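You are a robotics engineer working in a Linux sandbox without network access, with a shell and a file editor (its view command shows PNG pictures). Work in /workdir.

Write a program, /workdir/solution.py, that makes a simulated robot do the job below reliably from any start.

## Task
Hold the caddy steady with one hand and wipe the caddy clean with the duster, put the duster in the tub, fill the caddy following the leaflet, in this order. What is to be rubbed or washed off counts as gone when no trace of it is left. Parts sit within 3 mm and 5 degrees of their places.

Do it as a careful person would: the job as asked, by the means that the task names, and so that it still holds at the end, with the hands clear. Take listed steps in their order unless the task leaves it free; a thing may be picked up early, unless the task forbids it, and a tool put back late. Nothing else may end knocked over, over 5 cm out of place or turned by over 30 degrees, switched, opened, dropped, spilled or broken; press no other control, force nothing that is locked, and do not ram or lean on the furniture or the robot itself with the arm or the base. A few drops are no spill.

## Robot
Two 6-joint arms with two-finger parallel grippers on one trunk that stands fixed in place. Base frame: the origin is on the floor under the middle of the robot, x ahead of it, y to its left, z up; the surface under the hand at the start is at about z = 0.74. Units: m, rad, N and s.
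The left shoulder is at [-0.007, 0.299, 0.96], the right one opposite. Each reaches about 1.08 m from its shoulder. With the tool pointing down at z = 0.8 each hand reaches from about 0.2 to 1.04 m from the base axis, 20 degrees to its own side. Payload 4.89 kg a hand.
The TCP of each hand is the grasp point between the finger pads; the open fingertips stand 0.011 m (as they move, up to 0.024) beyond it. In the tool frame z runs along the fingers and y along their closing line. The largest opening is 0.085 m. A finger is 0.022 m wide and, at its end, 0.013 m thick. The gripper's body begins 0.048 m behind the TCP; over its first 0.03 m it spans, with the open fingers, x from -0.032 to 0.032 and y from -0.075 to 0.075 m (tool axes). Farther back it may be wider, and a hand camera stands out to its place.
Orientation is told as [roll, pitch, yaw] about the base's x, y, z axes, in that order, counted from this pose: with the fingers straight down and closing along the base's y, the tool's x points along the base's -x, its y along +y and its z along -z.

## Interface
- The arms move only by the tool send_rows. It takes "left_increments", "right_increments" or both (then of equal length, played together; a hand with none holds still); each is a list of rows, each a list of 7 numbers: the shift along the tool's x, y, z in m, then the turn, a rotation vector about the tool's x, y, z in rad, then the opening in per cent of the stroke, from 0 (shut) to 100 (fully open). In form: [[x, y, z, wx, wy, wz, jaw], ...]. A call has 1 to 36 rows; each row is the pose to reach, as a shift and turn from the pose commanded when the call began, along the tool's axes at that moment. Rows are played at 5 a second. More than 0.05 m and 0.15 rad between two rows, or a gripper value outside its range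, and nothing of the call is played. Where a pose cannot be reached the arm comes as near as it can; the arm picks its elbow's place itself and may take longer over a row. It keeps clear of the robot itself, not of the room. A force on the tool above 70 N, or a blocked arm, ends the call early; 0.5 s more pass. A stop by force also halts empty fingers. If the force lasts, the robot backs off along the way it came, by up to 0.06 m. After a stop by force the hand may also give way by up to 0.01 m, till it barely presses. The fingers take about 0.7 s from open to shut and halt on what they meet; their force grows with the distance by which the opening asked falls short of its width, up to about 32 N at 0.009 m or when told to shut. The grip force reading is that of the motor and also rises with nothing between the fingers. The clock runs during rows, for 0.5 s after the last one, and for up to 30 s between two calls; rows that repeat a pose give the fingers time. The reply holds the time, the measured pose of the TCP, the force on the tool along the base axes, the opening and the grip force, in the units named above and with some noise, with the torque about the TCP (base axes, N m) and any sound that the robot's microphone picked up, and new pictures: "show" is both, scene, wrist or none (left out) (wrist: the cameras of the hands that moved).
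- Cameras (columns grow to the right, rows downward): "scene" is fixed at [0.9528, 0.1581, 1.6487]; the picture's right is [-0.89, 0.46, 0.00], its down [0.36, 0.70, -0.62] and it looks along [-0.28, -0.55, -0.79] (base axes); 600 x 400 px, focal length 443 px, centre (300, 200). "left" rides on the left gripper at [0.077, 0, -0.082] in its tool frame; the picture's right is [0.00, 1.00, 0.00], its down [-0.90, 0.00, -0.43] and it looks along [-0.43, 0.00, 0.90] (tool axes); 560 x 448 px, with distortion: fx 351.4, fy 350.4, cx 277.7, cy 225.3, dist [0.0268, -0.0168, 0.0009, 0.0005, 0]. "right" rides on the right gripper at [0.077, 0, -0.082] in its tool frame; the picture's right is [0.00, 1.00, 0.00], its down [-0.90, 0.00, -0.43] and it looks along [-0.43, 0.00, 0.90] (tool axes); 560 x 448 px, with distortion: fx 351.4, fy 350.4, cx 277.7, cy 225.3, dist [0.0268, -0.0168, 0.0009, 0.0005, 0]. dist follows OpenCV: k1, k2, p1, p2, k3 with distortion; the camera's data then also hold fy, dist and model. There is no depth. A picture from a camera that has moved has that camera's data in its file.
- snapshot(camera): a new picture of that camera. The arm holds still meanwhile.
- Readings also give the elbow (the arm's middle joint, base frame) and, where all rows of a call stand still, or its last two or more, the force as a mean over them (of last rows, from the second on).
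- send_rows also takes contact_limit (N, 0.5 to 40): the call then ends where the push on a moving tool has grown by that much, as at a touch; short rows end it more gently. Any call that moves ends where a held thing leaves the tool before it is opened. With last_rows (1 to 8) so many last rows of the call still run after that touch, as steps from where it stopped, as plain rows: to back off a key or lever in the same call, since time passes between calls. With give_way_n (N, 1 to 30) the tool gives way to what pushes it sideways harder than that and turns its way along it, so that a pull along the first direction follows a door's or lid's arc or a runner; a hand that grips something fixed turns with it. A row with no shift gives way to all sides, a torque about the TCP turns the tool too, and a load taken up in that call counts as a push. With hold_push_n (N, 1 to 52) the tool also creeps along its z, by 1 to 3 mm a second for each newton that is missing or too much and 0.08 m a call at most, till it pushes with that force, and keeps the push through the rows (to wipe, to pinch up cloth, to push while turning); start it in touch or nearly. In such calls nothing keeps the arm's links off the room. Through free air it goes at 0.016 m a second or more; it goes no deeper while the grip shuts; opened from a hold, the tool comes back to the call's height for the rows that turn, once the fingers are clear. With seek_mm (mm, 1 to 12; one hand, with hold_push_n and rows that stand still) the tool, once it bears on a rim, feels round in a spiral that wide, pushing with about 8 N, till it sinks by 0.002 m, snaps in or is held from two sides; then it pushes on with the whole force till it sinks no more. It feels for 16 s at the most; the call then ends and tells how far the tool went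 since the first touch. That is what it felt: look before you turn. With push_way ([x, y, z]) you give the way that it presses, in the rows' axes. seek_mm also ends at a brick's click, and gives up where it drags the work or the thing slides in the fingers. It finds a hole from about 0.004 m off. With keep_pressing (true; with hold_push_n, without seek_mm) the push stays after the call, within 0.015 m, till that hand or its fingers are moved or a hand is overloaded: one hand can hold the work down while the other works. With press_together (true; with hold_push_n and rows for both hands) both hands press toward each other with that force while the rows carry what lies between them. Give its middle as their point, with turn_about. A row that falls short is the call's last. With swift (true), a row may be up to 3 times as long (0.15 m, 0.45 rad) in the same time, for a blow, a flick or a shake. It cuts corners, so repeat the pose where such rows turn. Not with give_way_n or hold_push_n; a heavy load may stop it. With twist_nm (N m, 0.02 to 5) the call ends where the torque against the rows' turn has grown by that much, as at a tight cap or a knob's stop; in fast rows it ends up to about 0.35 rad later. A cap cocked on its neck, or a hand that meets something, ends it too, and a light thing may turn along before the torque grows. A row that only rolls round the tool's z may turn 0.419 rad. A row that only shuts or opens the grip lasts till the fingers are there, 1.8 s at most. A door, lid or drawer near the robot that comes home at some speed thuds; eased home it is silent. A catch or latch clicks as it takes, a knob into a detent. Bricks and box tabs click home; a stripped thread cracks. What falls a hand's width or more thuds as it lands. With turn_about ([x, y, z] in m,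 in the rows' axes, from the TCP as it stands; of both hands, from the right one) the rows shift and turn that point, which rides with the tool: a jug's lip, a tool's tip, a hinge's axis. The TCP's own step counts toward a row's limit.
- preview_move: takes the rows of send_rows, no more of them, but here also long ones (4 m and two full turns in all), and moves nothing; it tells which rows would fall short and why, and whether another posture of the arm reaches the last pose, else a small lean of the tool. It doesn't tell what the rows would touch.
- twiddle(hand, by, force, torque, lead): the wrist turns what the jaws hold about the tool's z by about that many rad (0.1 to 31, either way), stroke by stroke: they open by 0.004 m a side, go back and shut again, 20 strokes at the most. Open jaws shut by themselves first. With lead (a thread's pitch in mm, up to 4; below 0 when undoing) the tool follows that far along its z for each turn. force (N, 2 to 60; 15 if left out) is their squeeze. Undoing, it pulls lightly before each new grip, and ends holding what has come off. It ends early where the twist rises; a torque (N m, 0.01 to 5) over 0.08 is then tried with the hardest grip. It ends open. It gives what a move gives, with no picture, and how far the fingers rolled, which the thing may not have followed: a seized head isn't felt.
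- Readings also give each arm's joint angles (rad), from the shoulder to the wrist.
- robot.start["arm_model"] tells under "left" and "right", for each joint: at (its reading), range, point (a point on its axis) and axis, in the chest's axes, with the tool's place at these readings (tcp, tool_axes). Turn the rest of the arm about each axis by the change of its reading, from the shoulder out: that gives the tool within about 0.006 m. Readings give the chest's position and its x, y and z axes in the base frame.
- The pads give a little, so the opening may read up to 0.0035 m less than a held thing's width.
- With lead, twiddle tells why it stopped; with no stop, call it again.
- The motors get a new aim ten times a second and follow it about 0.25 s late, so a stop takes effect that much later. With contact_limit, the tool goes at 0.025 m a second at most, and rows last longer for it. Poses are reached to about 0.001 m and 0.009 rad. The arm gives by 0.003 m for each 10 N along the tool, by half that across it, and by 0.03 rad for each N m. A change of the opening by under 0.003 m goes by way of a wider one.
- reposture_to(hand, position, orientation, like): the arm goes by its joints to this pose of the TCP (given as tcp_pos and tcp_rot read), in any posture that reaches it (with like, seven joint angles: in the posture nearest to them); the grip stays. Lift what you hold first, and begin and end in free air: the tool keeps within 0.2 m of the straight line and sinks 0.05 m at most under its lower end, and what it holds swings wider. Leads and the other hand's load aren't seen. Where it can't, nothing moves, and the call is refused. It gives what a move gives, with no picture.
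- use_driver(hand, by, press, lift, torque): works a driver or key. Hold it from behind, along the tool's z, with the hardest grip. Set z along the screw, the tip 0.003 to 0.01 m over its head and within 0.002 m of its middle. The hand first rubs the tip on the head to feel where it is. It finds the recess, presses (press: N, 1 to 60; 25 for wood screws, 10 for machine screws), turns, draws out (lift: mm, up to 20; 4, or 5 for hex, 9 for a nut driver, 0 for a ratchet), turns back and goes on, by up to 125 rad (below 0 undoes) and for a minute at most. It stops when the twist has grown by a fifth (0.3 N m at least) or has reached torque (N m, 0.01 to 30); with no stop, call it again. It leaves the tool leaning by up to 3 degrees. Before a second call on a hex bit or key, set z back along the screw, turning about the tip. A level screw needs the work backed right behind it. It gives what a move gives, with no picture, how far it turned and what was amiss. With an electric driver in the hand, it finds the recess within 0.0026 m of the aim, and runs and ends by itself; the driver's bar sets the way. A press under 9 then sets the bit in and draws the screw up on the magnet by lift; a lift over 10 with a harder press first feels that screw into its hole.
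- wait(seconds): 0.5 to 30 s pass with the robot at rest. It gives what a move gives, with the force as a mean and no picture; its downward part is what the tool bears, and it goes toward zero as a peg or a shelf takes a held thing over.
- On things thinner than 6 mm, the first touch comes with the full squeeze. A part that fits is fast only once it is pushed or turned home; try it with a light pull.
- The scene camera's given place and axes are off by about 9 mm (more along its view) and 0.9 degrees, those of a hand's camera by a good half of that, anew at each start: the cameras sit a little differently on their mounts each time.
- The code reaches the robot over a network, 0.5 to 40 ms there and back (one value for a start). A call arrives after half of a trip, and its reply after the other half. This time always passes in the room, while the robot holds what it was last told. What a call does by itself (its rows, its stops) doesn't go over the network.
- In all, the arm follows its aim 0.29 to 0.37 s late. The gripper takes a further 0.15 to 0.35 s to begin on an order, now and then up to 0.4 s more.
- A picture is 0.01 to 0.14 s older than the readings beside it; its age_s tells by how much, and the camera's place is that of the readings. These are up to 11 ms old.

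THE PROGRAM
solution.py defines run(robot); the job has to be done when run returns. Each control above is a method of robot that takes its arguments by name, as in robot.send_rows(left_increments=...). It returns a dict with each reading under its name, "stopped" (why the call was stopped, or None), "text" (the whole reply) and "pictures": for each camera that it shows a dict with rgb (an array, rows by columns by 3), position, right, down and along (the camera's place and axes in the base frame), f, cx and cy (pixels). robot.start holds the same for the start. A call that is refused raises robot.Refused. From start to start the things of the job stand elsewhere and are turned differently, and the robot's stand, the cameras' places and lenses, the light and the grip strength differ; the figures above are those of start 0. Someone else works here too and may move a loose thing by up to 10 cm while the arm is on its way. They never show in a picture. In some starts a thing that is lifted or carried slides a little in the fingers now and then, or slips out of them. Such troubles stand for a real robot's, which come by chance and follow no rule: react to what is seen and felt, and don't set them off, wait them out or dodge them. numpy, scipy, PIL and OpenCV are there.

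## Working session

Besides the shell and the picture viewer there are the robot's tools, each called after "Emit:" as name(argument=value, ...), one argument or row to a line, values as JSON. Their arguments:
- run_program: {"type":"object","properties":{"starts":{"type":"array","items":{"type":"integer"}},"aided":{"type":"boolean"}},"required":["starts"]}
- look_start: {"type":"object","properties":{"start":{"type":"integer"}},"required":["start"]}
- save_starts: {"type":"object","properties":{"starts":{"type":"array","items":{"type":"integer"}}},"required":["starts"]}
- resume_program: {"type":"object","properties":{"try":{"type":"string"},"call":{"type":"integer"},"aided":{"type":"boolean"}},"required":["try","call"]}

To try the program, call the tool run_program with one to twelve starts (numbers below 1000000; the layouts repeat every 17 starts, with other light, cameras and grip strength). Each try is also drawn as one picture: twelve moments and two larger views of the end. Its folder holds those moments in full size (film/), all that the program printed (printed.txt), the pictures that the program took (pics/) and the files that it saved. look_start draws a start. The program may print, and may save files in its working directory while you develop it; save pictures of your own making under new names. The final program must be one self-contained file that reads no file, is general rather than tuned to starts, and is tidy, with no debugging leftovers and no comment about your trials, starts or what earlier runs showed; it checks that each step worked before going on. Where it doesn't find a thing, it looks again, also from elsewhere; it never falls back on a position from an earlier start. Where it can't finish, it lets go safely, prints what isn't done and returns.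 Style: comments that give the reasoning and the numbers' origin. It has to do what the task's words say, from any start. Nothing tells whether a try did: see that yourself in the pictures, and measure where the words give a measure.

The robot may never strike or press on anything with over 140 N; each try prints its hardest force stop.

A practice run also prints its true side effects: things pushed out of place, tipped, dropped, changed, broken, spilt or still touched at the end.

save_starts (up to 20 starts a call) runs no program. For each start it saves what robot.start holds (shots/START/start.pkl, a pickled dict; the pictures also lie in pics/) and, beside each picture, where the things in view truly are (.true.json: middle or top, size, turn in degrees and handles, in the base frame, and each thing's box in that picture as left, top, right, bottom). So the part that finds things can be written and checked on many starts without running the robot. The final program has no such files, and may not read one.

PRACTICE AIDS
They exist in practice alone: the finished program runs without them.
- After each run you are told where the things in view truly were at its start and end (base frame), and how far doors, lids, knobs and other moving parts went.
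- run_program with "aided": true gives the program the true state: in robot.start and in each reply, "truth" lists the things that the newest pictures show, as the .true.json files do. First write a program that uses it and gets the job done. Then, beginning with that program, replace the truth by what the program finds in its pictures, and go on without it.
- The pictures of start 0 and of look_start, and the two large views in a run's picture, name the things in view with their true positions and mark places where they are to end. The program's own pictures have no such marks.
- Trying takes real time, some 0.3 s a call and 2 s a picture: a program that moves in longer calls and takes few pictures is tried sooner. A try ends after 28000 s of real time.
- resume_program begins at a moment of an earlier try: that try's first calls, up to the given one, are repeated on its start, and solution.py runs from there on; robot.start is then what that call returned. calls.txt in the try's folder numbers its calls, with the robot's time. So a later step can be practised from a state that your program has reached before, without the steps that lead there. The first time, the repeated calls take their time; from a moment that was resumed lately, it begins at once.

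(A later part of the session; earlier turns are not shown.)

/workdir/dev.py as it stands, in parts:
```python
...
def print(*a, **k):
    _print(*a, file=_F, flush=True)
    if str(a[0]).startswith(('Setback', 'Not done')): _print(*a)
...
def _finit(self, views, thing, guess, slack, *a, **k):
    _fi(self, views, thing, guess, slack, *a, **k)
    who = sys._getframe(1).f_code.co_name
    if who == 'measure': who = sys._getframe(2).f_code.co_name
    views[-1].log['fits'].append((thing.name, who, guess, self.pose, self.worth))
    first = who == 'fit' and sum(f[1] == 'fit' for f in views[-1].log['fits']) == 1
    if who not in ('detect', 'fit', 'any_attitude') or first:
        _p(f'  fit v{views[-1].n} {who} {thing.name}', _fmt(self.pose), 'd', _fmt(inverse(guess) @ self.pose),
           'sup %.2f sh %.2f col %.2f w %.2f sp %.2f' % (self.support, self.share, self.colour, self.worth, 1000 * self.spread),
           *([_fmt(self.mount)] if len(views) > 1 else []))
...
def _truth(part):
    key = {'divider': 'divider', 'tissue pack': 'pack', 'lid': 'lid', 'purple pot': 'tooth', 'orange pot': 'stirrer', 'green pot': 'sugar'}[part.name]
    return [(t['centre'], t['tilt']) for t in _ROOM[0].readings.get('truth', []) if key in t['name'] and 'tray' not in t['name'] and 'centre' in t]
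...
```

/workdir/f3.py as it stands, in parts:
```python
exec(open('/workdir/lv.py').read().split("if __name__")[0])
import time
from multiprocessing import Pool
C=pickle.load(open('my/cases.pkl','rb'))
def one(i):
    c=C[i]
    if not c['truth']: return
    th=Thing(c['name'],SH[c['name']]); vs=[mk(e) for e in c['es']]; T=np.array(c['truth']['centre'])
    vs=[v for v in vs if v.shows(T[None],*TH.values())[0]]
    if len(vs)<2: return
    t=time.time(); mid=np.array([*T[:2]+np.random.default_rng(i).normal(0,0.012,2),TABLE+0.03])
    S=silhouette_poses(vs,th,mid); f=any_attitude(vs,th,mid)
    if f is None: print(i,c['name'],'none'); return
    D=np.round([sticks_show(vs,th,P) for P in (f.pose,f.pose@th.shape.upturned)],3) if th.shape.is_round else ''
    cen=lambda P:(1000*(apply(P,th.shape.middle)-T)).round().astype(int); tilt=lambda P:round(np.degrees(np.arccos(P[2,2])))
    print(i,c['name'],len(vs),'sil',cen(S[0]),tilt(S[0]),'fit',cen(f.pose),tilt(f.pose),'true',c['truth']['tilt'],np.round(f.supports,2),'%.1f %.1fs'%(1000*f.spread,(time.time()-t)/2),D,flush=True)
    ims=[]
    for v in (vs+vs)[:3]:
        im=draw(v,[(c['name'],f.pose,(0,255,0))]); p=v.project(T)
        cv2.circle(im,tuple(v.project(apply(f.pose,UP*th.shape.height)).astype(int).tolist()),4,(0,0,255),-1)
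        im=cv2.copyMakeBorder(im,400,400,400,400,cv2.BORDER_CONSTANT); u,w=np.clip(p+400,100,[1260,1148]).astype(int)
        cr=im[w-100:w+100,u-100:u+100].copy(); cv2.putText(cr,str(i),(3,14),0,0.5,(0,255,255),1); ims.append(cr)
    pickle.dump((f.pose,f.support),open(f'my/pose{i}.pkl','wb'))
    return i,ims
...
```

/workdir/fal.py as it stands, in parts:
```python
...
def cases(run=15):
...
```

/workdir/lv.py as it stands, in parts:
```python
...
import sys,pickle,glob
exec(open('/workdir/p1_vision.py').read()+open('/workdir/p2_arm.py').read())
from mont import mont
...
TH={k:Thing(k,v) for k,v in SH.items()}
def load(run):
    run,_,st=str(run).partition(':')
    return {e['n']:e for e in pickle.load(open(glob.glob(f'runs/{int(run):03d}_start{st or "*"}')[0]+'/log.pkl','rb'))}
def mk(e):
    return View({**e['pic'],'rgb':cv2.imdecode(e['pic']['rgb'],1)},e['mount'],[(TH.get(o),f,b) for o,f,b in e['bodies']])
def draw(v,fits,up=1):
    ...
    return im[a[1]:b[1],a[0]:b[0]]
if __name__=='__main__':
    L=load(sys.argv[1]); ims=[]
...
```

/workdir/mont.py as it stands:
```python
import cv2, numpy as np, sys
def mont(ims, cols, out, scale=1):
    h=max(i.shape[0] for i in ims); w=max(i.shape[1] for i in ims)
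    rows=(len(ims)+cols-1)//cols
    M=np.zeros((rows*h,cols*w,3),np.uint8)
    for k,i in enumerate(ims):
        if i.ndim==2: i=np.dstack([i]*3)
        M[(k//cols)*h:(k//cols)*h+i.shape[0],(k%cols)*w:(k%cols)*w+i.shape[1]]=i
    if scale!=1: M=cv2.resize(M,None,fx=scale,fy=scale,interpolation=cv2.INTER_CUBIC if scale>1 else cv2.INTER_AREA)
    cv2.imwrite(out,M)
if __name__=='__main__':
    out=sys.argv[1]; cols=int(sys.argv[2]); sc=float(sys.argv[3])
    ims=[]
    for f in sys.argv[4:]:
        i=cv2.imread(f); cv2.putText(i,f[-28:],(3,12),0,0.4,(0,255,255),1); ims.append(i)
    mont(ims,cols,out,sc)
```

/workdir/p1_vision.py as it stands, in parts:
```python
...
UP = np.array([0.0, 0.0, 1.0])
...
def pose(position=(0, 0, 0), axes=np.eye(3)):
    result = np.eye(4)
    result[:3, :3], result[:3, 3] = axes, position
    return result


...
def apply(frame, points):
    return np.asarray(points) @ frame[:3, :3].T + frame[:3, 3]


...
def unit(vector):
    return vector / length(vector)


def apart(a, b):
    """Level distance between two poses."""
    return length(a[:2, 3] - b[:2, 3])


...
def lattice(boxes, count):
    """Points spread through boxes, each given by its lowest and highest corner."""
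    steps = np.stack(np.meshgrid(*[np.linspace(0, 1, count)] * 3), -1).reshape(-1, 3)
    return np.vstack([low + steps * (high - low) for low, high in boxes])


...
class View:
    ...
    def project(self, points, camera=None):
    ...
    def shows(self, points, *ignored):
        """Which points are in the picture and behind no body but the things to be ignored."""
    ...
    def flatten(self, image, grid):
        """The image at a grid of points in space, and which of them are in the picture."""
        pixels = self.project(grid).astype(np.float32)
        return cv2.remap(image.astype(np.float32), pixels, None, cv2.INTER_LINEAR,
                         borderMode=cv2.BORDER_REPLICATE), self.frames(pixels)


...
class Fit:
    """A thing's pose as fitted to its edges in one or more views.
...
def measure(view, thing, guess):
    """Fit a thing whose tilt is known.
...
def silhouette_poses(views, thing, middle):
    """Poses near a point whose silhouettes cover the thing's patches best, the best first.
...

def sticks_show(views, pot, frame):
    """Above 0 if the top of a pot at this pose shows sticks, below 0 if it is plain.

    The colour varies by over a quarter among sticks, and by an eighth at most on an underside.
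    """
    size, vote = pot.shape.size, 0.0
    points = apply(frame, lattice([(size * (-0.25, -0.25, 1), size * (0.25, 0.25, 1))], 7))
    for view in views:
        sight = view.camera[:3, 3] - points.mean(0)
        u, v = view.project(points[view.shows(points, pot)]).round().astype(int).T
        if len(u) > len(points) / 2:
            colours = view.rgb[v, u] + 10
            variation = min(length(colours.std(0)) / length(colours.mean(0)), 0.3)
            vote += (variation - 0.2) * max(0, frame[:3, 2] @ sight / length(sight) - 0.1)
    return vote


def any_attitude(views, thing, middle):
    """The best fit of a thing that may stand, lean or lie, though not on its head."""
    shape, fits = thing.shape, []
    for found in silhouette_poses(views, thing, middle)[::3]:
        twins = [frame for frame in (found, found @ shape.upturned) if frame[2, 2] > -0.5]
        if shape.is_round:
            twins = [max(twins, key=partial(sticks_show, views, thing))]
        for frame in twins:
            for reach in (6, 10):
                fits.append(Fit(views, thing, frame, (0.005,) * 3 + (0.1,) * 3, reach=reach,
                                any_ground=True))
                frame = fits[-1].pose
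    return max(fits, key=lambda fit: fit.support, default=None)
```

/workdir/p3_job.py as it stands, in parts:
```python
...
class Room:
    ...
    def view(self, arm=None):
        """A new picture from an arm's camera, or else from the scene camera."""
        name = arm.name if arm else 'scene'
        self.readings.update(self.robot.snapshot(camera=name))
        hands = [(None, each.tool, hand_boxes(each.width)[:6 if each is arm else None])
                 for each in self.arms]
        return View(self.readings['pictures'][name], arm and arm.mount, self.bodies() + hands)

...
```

View /workdir/my/a.png

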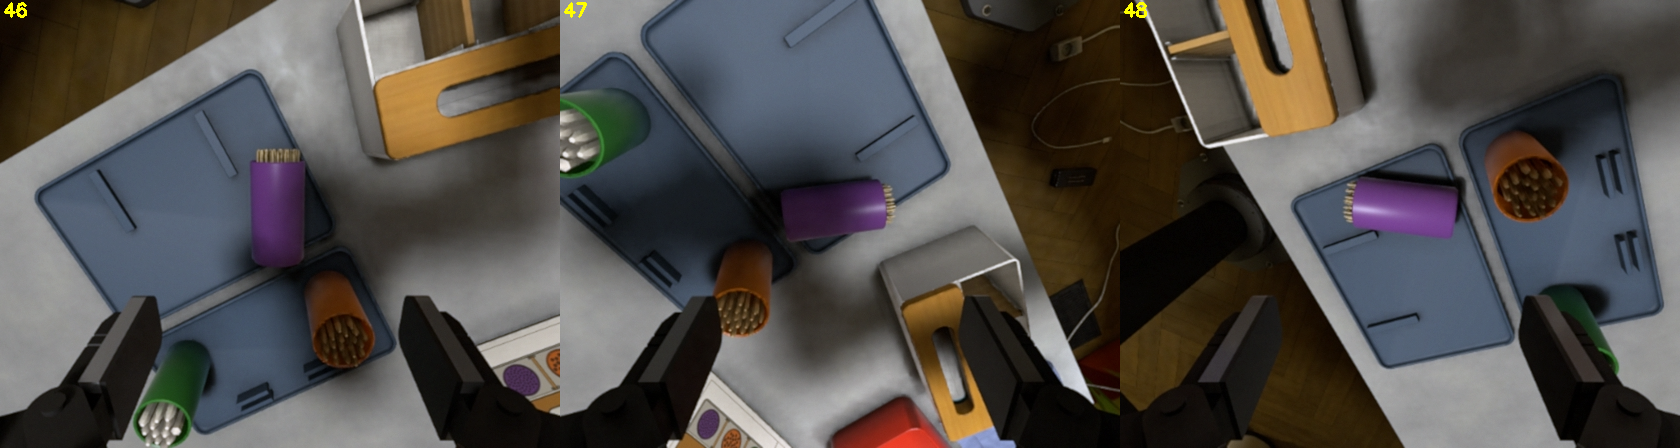

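```bash
cd /workdir && cat > g1.py <<'EOF'
exec(open('/workdir/lv.py').read().split("if __name__")[0])
C=pickle.load(open('my/cases.pkl','rb'))
def tex(view,pot,frame):
    size=pot.shape.size
    pts=apply(frame,lattice([((-0.012,-0.012,0.098),(0.012,0.012,0.103))],6))
    ok=view.shows(pts,pot)
    if ok.mean()<0.5: return np.nan
    u,v=view.project(pts[ok]).round().astype(int).T
    l=np.log(view.rgb.mean(2)+15)
    g=np.abs(cv2.GaussianBlur(l,(0,0),0.8)-cv2.GaussianBlur(l,(0,0),2.5))
    return np.median(g[v,u])
sets=[]
for i,c in enumerate(C):
    if 'pot' in c['name'] and c['truth']:
        try: P,s=pickle.load(open(f'my/pose{i}.pkl','rb'))
        except Exception: continue
        T=np.array(c['truth']['centre']); vs=[mk(e) for e in c['es']]
        sets.append((i,c['name'],vs,P,s,c['truth']['tilt']))
L=load('16:5')
for ns in ([46,47,48],[60,61,62]):
    vs=[mk(L[n]) for n in ns]; th=TH['purple pot']
    fs=[f for f in L[ns[-1]]['fits'] if f[1]=='any_attitude']
    P=max(fs,key=lambda f:f[4])[3]
    sets.append((ns[0],'purple pot',vs,P,0,90))
ims=[]
for i,name,vs,P,s,tilt in sets:
    th=TH[name]
    a=np.array([[tex(v,th,Q) for v in vs] for Q in (P,P@th.shape.upturned)])
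    print(i,name,round(s,2),tilt,(1000*a).round().tolist())
    for v in (vs+vs)[:3]:
        im=draw(v,[]); p=v.project(apply(P,th.shape.middle))
        cv2.circle(im,tuple(v.project(apply(P,UP*0.115)).astype(int).tolist()),3,(0,0,255),-1)
        im=cv2.copyMakeBorder(im,400,400,400,400,cv2.BORDER_CONSTANT); u,w=np.clip(p+400,100,[1260,1148]).astype(int)
        cr=im[w-90:w+90,u-90:u+90].copy(); cv2.putText(cr,str(i),(3,14),0,0.5,(0,255,255),1); ims.append(cr)
mont(ims,9,'my/a.png',1)
EOF
python3 g1.py
```

```text
Traceback (most recent call last):
  File "/workdir/g1.py", line 28, in <module>
    a=np.array([[tex(v,th,Q) for v in vs] for Q in (P,P@th.shape.upturned)])
                 ~~~^^^^^^^^
  File "/workdir/g1.py", line 5, in tex
    pts=apply(frame,lattice([((-0.012,-0.012,0.098),(0.012,0.012,0.103))],6))
                    ~~~~~~~^^^^^^^^^^^^^^^^^^^^^^^^^^^^^^^^^^^^^^^^^^^^^^^^^
  File "<string>", line 99, in lattice
TypeError: unsupported operand type(s) for -: 'tuple' and 'tuple'
```

View /workdir/my/a.png

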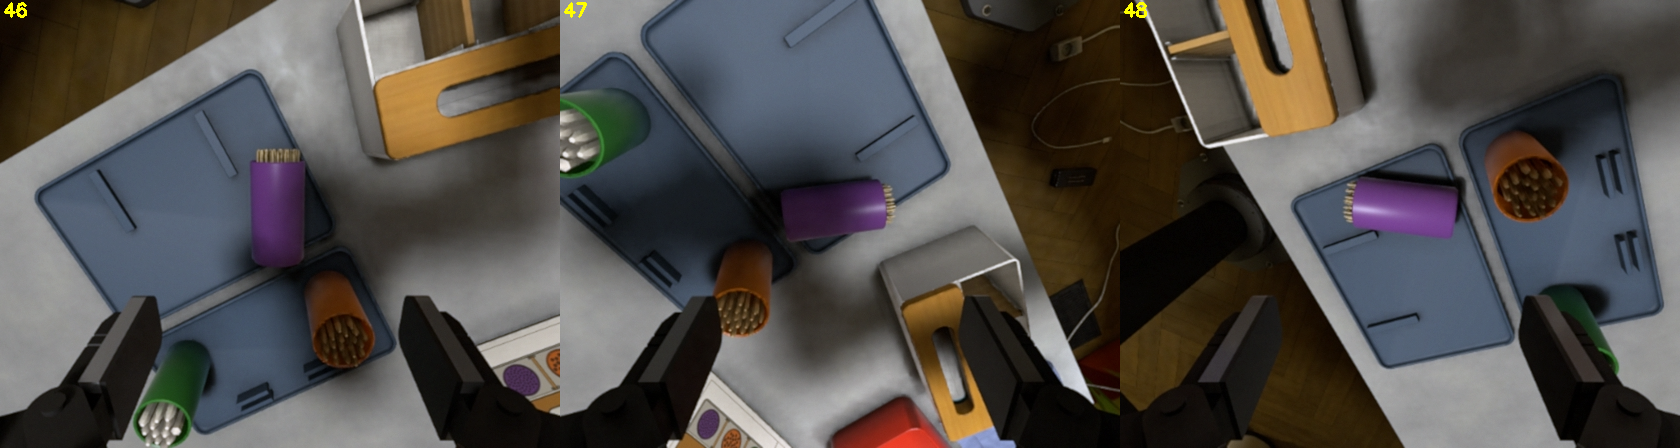

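```bash
cd /workdir && python3 - <<'EOF'
s=open('g1.py').read()
a=s.index('def tex'); b=s.index('sets=[]')
s=s[:a]+'''def tex(view,pot,frame):
    top=apply(frame,UP*0.1)
    across=unit(np.cross(frame[:3,2],view.camera[:3,3]-top))
    grid=top+np.linspace(-0.002,0.002,3)[:,None,None]*frame[:3,2]+np.linspace(-0.018,0.018,37)[:,None]*across
    if view.shows(grid.reshape(-1,3),pot).mean()<0.8: return np.nan
    prof=view.flatten(np.log(view.rgb.mean(2)+15),grid)[0].mean(0)
    return np.median(np.abs(ndimage.gaussian_filter1d(prof,0.6)-ndimage.gaussian_filter1d(prof,2.5)))
'''+s[b:]
open('g1.py','w').write(s)
EOF
python3 g1.py
```

```text
9 purple pot 0.89 0 [[102.0, 49.0, 102.0], [25.0, nan, nan]]
10 green pot 0.86 90 [[14.0, 29.0, 7.0], [13.0, 12.0, 7.0]]
13 purple pot 0.86 0 [[64.0, 97.0, 145.0], [9.0, 6.0, 6.0]]
14 green pot 0.93 0 [[98.0, 178.0, 98.0], [4.0, 5.0, 4.0]]
18 green pot 0.93 90 [[nan, nan, nan], [nan, 6.0, 12.0]]
21 green pot 0.9 90 [[5.0, nan, 127.0], [8.0, 6.0, 4.0]]
27 purple pot 0.93 0 [[92.0, 37.0, 76.0], [5.0, 5.0, 5.0]]
28 orange pot 0.96 0 [[147.0, 114.0, 152.0], [4.0, 4.0, 3.0]]
29 green pot 0.96 0 [[73.0, 154.0, 95.0], [4.0, 4.0, 8.0]]
32 orange pot 0.89 18 [[192.0, 131.0, 155.0], [6.0, 6.0, 30.0]]
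37 purple pot 0.86 90 [[137.0, 15.0, 7.0], [3.0, 17.0, 8.0]]
38 orange pot 0.56 0 [[156.0, 84.0, 138.0], [8.0, 4.0, 12.0]]
39 green pot 0.85 90 [[43.0, 5.0, 138.0], [9.0, 7.0, 3.0]]
46 purple pot 0 90 [[6.0, 18.0, 25.0], [78.0, 42.0, 38.0]]
60 purple pot 0 90 [[5.0, 4.0, 3.0], [5.0, 237.0, 161.0]]
```

View /workdir/my/a.png

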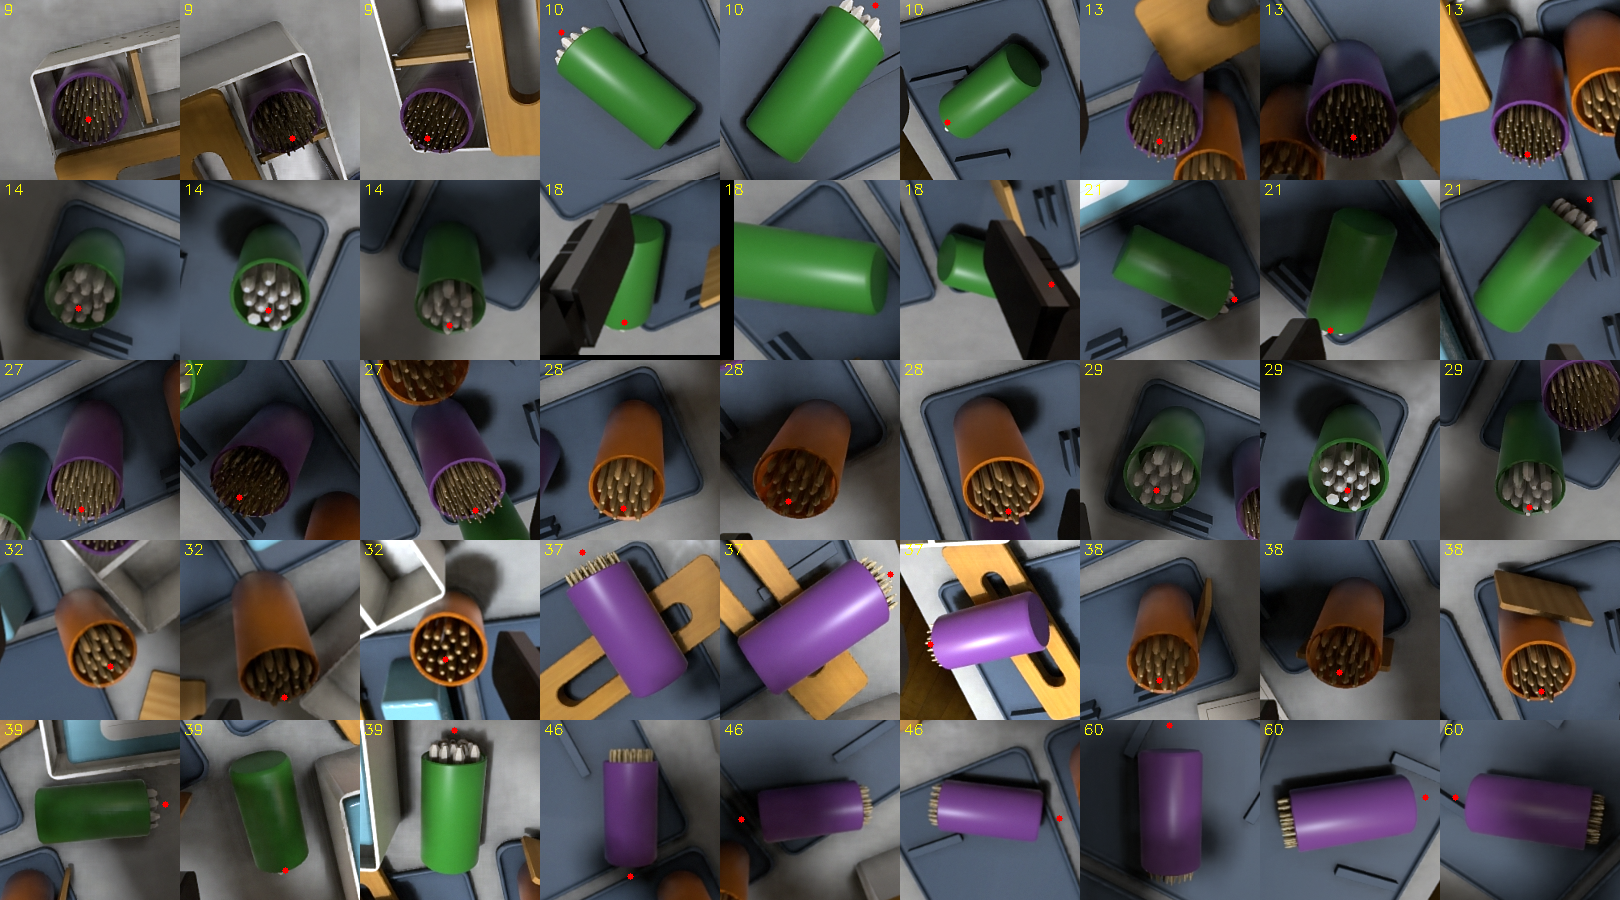

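```bash
cd /workdir && python3 - <<'EOF'
s=open('p1_vision.py').read()
a=s.index('def sticks_show')
s=s[:a]+'''def sticks_show(views, pot, frame):
    """Above 0 if the top of a pot at this pose shows sticks, below 0 if it is plain.

    Across sticks the brightness ripples by 4 to 20 %, across an underside or the table by 2 %.
    """
    top, vote = apply(frame, UP * 0.1), 0.0
    for view in views:
        sight = unit(view.camera[:3, 3] - top)
        grid = (top + np.linspace(-0.002, 0.002, 3)[:, None, None] * frame[:3, 2]
                + np.linspace(-0.018, 0.018, 37)[:, None] * unit(np.cross(frame[:3, 2], sight)))
        if view.shows(grid.reshape(-1, 3), pot).mean() > 0.8:
            profile = view.flatten(np.log(view.rgb.mean(2) + 15), grid)[0].mean(0)
            fine, coarse = (ndimage.gaussian_filter1d(profile, blur) for blur in (0.6, 2.5))
            ripple = min(np.median(np.abs(fine - coarse)), 0.1)
            vote += (ripple - 0.03) * max(0, frame[:3, 2] @ sight + 0.3)
    return vote


def any_attitude(views, thing, middle):
    """The best fit of a thing that may stand, lean or lie, though not on its head."""
    def refine(frame):
        for reach in (6, 10):
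            fit = Fit(views, thing, frame, (0.005,) * 3 + (0.1,) * 3, reach=reach, any_ground=True)
            frame = fit.pose
            yield fit

    def ends(frame):
        return [twin for twin in (frame, frame @ thing.shape.upturned) if twin[2, 2] > -0.5]

    def best(frames):
        return max(chain(*map(refine, frames)), key=lambda fit: fit.support, default=None)

    fit = best(chain(*map(ends, silhouette_poses(views, thing, middle)[::3])))
    if fit and thing.shape.is_round:    # its outline hardly tells a pot's top from its foot
        fit = best([max(ends(fit.pose), key=partial(sticks_show, views, thing))])
    return fit
'''
open('p1_vision.py','w').write(s)
EOF
cat > g2.py <<'EOF'
exec(open('/workdir/lv.py').read().split("if __name__")[0])
from multiprocessing import Pool
C=pickle.load(open('my/cases.pkl','rb'))
sets=[]
for i,c in enumerate(C):
    if 'pot' in c['name'] and c['truth'] and c['truth']['tilt']>10:
        sets.append((i,c['name'],c['es'],np.array(c['truth']['centre'])))
L=load('16:5')
sets+= [(46,'purple pot',[L[n] for n in (46,47,48)],np.array([0.764,0.051,0.771])),(60,'purple pot',[L[n] for n in (60,61,62)],np.array([0.743,-0.041,0.771]))]
def one(s):
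    i,name,es,T=s; th=TH[name]; vs=[mk(e) for e in es]
    f=any_attitude(vs,th,T+(0.01,0.005,0))
    if f is None: print(i,None); return
    m=[measure(v,th,f.pose) for v in vs]
    print(i,name,(1000*(apply(f.pose,th.shape.middle)-T)).round(),f.pose[:3,2].round(2),np.round(f.supports,2),np.round([sticks_show(vs,th,Q) for Q in (f.pose,f.pose@th.shape.upturned)],3),'measure',[(round(x.worth,2),round(x.colour,2)) for x in m],flush=True)
    if i==60:
        for n in range(63,70):
            v=mk(L[n]); x=measure(v,th,f.pose); y=Fit([v],th,f.pose,(0.01,0.01,0,0,0,0.1),any_ground=True)
            print(n,round(x.support,2),round(x.share,2),round(x.colour,2),round(x.worth,2),'any',round(y.support,2),round(y.worth,2),1000*apart(y.pose,f.pose),[q[1] for q in L[n]['fits']][:3])
cv2.setNumThreads(1)
Pool(2).map(one,sets,1)
EOF
python3 g2.py
```

```text
4 purple pot [ 2.  2. -1.] [-0.58 -0.81 -0.08] [0.98 0.83 1.  ] [ 0.   -0.04] measure [(np.float64(0.37), 0.0), (np.float64(0.4), 0.0), (np.float64(0.4), 0.0)]
5 None
10 green pot [ 4.  1. -0.] [-0.9  -0.43 -0.01] [0.93 0.7  0.93] [-0.    -0.027] measure [(np.float64(0.79), 0.99), (np.float64(0.55), 0.98), (np.float64(0.82), 1.0)]
18 green pot [-3.  3.  0.] [ 0.78 -0.62 -0.03] [0.86 0.88 0.76] [ 0.    -0.027] measure [(np.float64(1.0), 1.0), (np.float64(0.71), 1.0), (np.float64(0.36), 0.0)]
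17 None
21 green pot [-3. -2. -0.] [ 0.8   0.6  -0.02] [0.92 0.93 0.84] [ 0.024 -0.026] measure [(np.float64(0.79), 0.97), (np.float64(0.83), 1.0), (np.float64(0.44), 0.7)]
32 orange pot [ 1. -2. -4.] [-0.    0.31  0.95] [0.94 0.85 0.91] [0.24 0.  ] measure [(np.float64(0.91), 0.82), (np.float64(0.79), 0.71), (np.float64(0.92), 1.0)]
24 purple pot [11. -2.  9.] [ 0.43 -0.8  -0.41] [0.   0.   0.52] [ 0.    -0.024] measure [(np.float64(0.0), 0.0), (np.float64(0.0), 0.0), (np.float64(0.46), 0.96)]
37 purple pot [ 4. -0. -0.] [-1.   -0.08 -0.  ] [0.92 0.67 0.95] [ 0.012 -0.02 ] measure [(np.float64(0.68), 0.98), (np.float64(0.63), 1.0), (np.float64(0.86), 0.88)]
33 None
39 green pot [-2. -4. -1.] [0.25 0.97 0.  ] [0.74 0.91 0.84] [ 0.04  -0.018] measure [(np.float64(0.71), 0.86), (np.float64(0.86), 0.99), (np.float64(0.66), 0.59)]
44 None
46 purple pot [ 4. -2. -0.] [-0.89  0.46  0.01] [0.71 0.72 0.84] [ 0.019 -0.006] measure [(np.float64(0.48), 0.62), (np.float64(0.79), 0.96), (np.float64(0.81), 0.99)]
45 None
60 purple pot [-4. -2. -0.] [ 0.87  0.49 -0.  ] [0.71 0.83 0.81] [ 0.038 -0.009] measure [(np.float64(0.76), 0.98), (np.float64(0.79), 0.94), (np.float64(0.77), 0.93)]
63 0.83 1.0 1.0 0.83 any 0.94 0.94 3.981814318199767 ['recognise', 'recognise', 'stayed']
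64 0.88 0.18 1.0 0.64 any 0.82 0.69 1.7207483456900723 ['recognise', 'stayed']
65 0.86 1.0 1.0 0.86 any 0.86 0.86 0.6813483224086977 ['recognise', 'recognise']
66 0.84 1.0 1.0 0.84 any 0.87 0.87 4.014622634308265 ['recognise', 'recognise', 'stayed']
67 0.75 0.17 1.0 0.51 any 0.88 0.65 1.633435765405025 ['recognise', 'stayed']
68 0.86 1.0 1.0 0.86 any 0.86 0.86 0.7843300188748421 ['recognise', 'recognise']
69 0.85 1.0 1.0 0.85 any 0.94 0.94 3.992771815795189 ['recognise', 'recognise', 'stayed']
```

```bash
cd /workdir && python3 - <<'EOF'
import pickle
C=pickle.load(open('my/cases.pkl','rb'))
from collections import defaultdict
d=defaultdict(list)
for i,c in enumerate(C):
    t=c['truth']; d[c['name'].split()[-1]].append((i,t['tilt'],round(t['centre'][2],3)) if t else (i,None))
for k,v in d.items(): print(k,v)
EOF
grep -h -B3 "stowed" runs/014_start*/log.txt | grep -v "^--" | cut -c1-200 | tail -24; grep -h "slipped" -B12 runs/01[34]_start9/log.txt | cut -c1-200 | head -30
```

```text
divider [(0, 90, 0.749), (1, 90, 0.749), (6, 100, 0.77), (7, 90, 0.742), (11, 90, 0.753), (15, None), (16, 90, 0.762), (19, 90, 0.754), (22, 156, 0.776), (30, 90, 0.742), (35, 95, 0.777), (40, 90, 0.761), (41, 90, 0.761)]
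pack [(2, 31, 0.823), (8, 28, 0.821), (20, 0, 0.778), (23, 27, 0.819), (25, 29, 0.821), (31, 0, 0.778), (34, 27, 0.82), (42, 0, 0.855)]
lid [(3, 0, 0.76), (12, 2, 0.83), (26, 0, 0.76), (36, 8, 0.759), (43, 0, 0.76)]
pot [(4, 90, 0.77), (5, 90, 0.528), (9, 0, 0.796), (10, 90, 0.771), (13, 0, 0.802), (14, 0, 0.797), (17, 90, 0.765), (18, 90, 0.77), (21, 90, 0.771), (24, 90, 0.771), (27, 0, 0.797), (28, 0, 0.797), (29, 0, 0.797), (32, 18, 0.797), (33, 90, 0.071), (37, 90, 0.792), (38, 0, 0.797), (39, 90, 0.766), (44, 90, 0.766), (45, 90, 0.026)]
[ 195.6 1402s c72]   feel False err [-0.2 -0.4 -1.3] F [0.0, 0.3, 0.6]
[ 197.1 1416s c73]   grip 0.05 0.0502 0.1
[ 203.2 1428s c76]   fit v19 recognise tub (920.9 483.6 740.0 | 0.0 0.0 -4.3) d (-0.4 -0.0 0.0 | 0.0 0.0 -0.1) sup 1.00 sh 1.00 col 1.00 w 1.00 sp 0.19
   stowed 115.38 0.0
[ 204.4 1565s c74]   feel False err [ 0.1 -1.   0.2] F [0.3, -0.5, -1.5]
[ 205.9 1574s c75]   grip 0.05 0.0498 0.1
[ 212.6 1589s c78]   fit v20 recognise tub (909.3 463.4 740.0 | 0.0 0.0 0.8) d (-0.1 -0.2 0.0 | 0.0 0.0 -0.0) sup 1.00 sh 1.00 col 1.00 w 1.00 sp 0.18
   stowed 117.63 0.0
[ 195.8 1550s c72]   feel False err [0.3 1.1 1.2] F [-0.6, 0.0, -0.3]
[ 197.3 1563s c73]   grip 0.05 0.0497 0.1
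[ 203.6 1573s c76]   fit v19 recognise tub (906.0 471.0 740.0 | 0.0 0.0 0.2) d (0.1 0.0 0.0 | 0.0 0.0 0.0) sup 1.00 sh 1.00 col 1.00 w 1.00 sp 0.19
   stowed 126.08999999999999 0.0
[ 195.3 1485s c74]   feel False err [0.7 0.6 0.2] F [0.1, 0.3, 0.0]
[ 196.8 1497s c75]   grip 0.05 0.05 0.1
[ 203.1 1511s c78]   fit v19 recognise tub (914.2 482.7 740.0 | 0.0 0.0 -0.5) d (-0.0 -0.1 0.0 | 0.0 0.0 0.0) sup 1.00 sh 1.00 col 1.00 w 1.00 sp 0.19
   stowed 110.61 0.0
[ 201.9 1545s c72]   feel False err [-0.1  0.1 -0.3] F [-1.3, 0.2, 0.6]
[ 203.4 1558s c73]   grip 0.05 0.0509 0.0
[ 210.4 1570s c76]   fit v19 recognise tub (910.7 448.3 740.0 | 0.0 0.0 1.9) d (-0.2 -0.2 0.0 | 0.0 0.0 -0.1) sup 1.00 sh 1.00 col 1.00 w 1.00 sp 0.18
   stowed 122.22 0.0
[ 227.2 1535s c90]   feel False err [ 0.6 -0.8 -0. ] F [0.0, -0.3, 1.3]
[ 228.4 1551s c91]   grip 0.05 0.0502 0.0
[ 233.6 1569s c94]   fit v24 recognise tub (976.6 -316.4 740.0 | 0.0 0.0 -40.8) d (-0.0 0.2 0.0 | 0.0 0.0 -0.0) sup 1.00 sh 1.00 col 1.00 w 1.00 sp 0.18
   stowed 87.3 0.0
[ 438.8 1854s c216]   fit v56 examine purple pot (629.4 -363.0 743.5 | 0.0 0.0 -46.9) d (0.3 -0.5 0.0 | 0.0 0.0 0.0) sup 0.90 sh 1.00 col 0.97 w 0.90 sp 0.10
   check purple pot [ 0.3 -0.5 -0. ] [0. 0. 0.] 0.9 1.0 0.97 0.1
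[ 438.8 1854s c216] locate orange pot
[ 438.8 1854s c216] confirm orange pot 
[ 442.0 1858s c218]   fit v57 recognise orange pot (658.6 -583.1 745.0 | 0.0 0.0 -44.9) d (-0.6 -0.7 0.0 | 0.0 0.0 -0.3) sup 0.78 sh 1.00 col 0.93 w 0.78 sp 0.15
[ 442.0 1858s c218] take orange pot
[ 442.0 1860s c218]   plan right grip (0.0 0.0 101.0 | 0.0 0.0 0.0) flip (0.0 0.0 0.0 | 0.0 0.0 0.0)
[ 447.7 1866s c220]   fit v58 recognise orange pot (657.8 -583.2 745.0 | 0.0 0.0 -44.4) d (-0.4 -0.7 0.0 | 0.0 0.0 0.3) sup 0.91 sh 1.00 col 0.97 w 0.91 sp 0.10
[ 451.2 1868s c222]   feel False err [ 0.1 -0.2 -1. ] F [0.3, 0.1, 0.4]
[ 453.1 1871s c223]   grip 0 0.0508 19.9
[ 454.4 1872s c224] insert right 
[ 454.4 1876s c225]   reply send_rows stopped in row 12 (right hand): the held thing left the tool; the commanded pose is now the measured one ['heard']
Setback: the orange pot slipped out of the right hand
```

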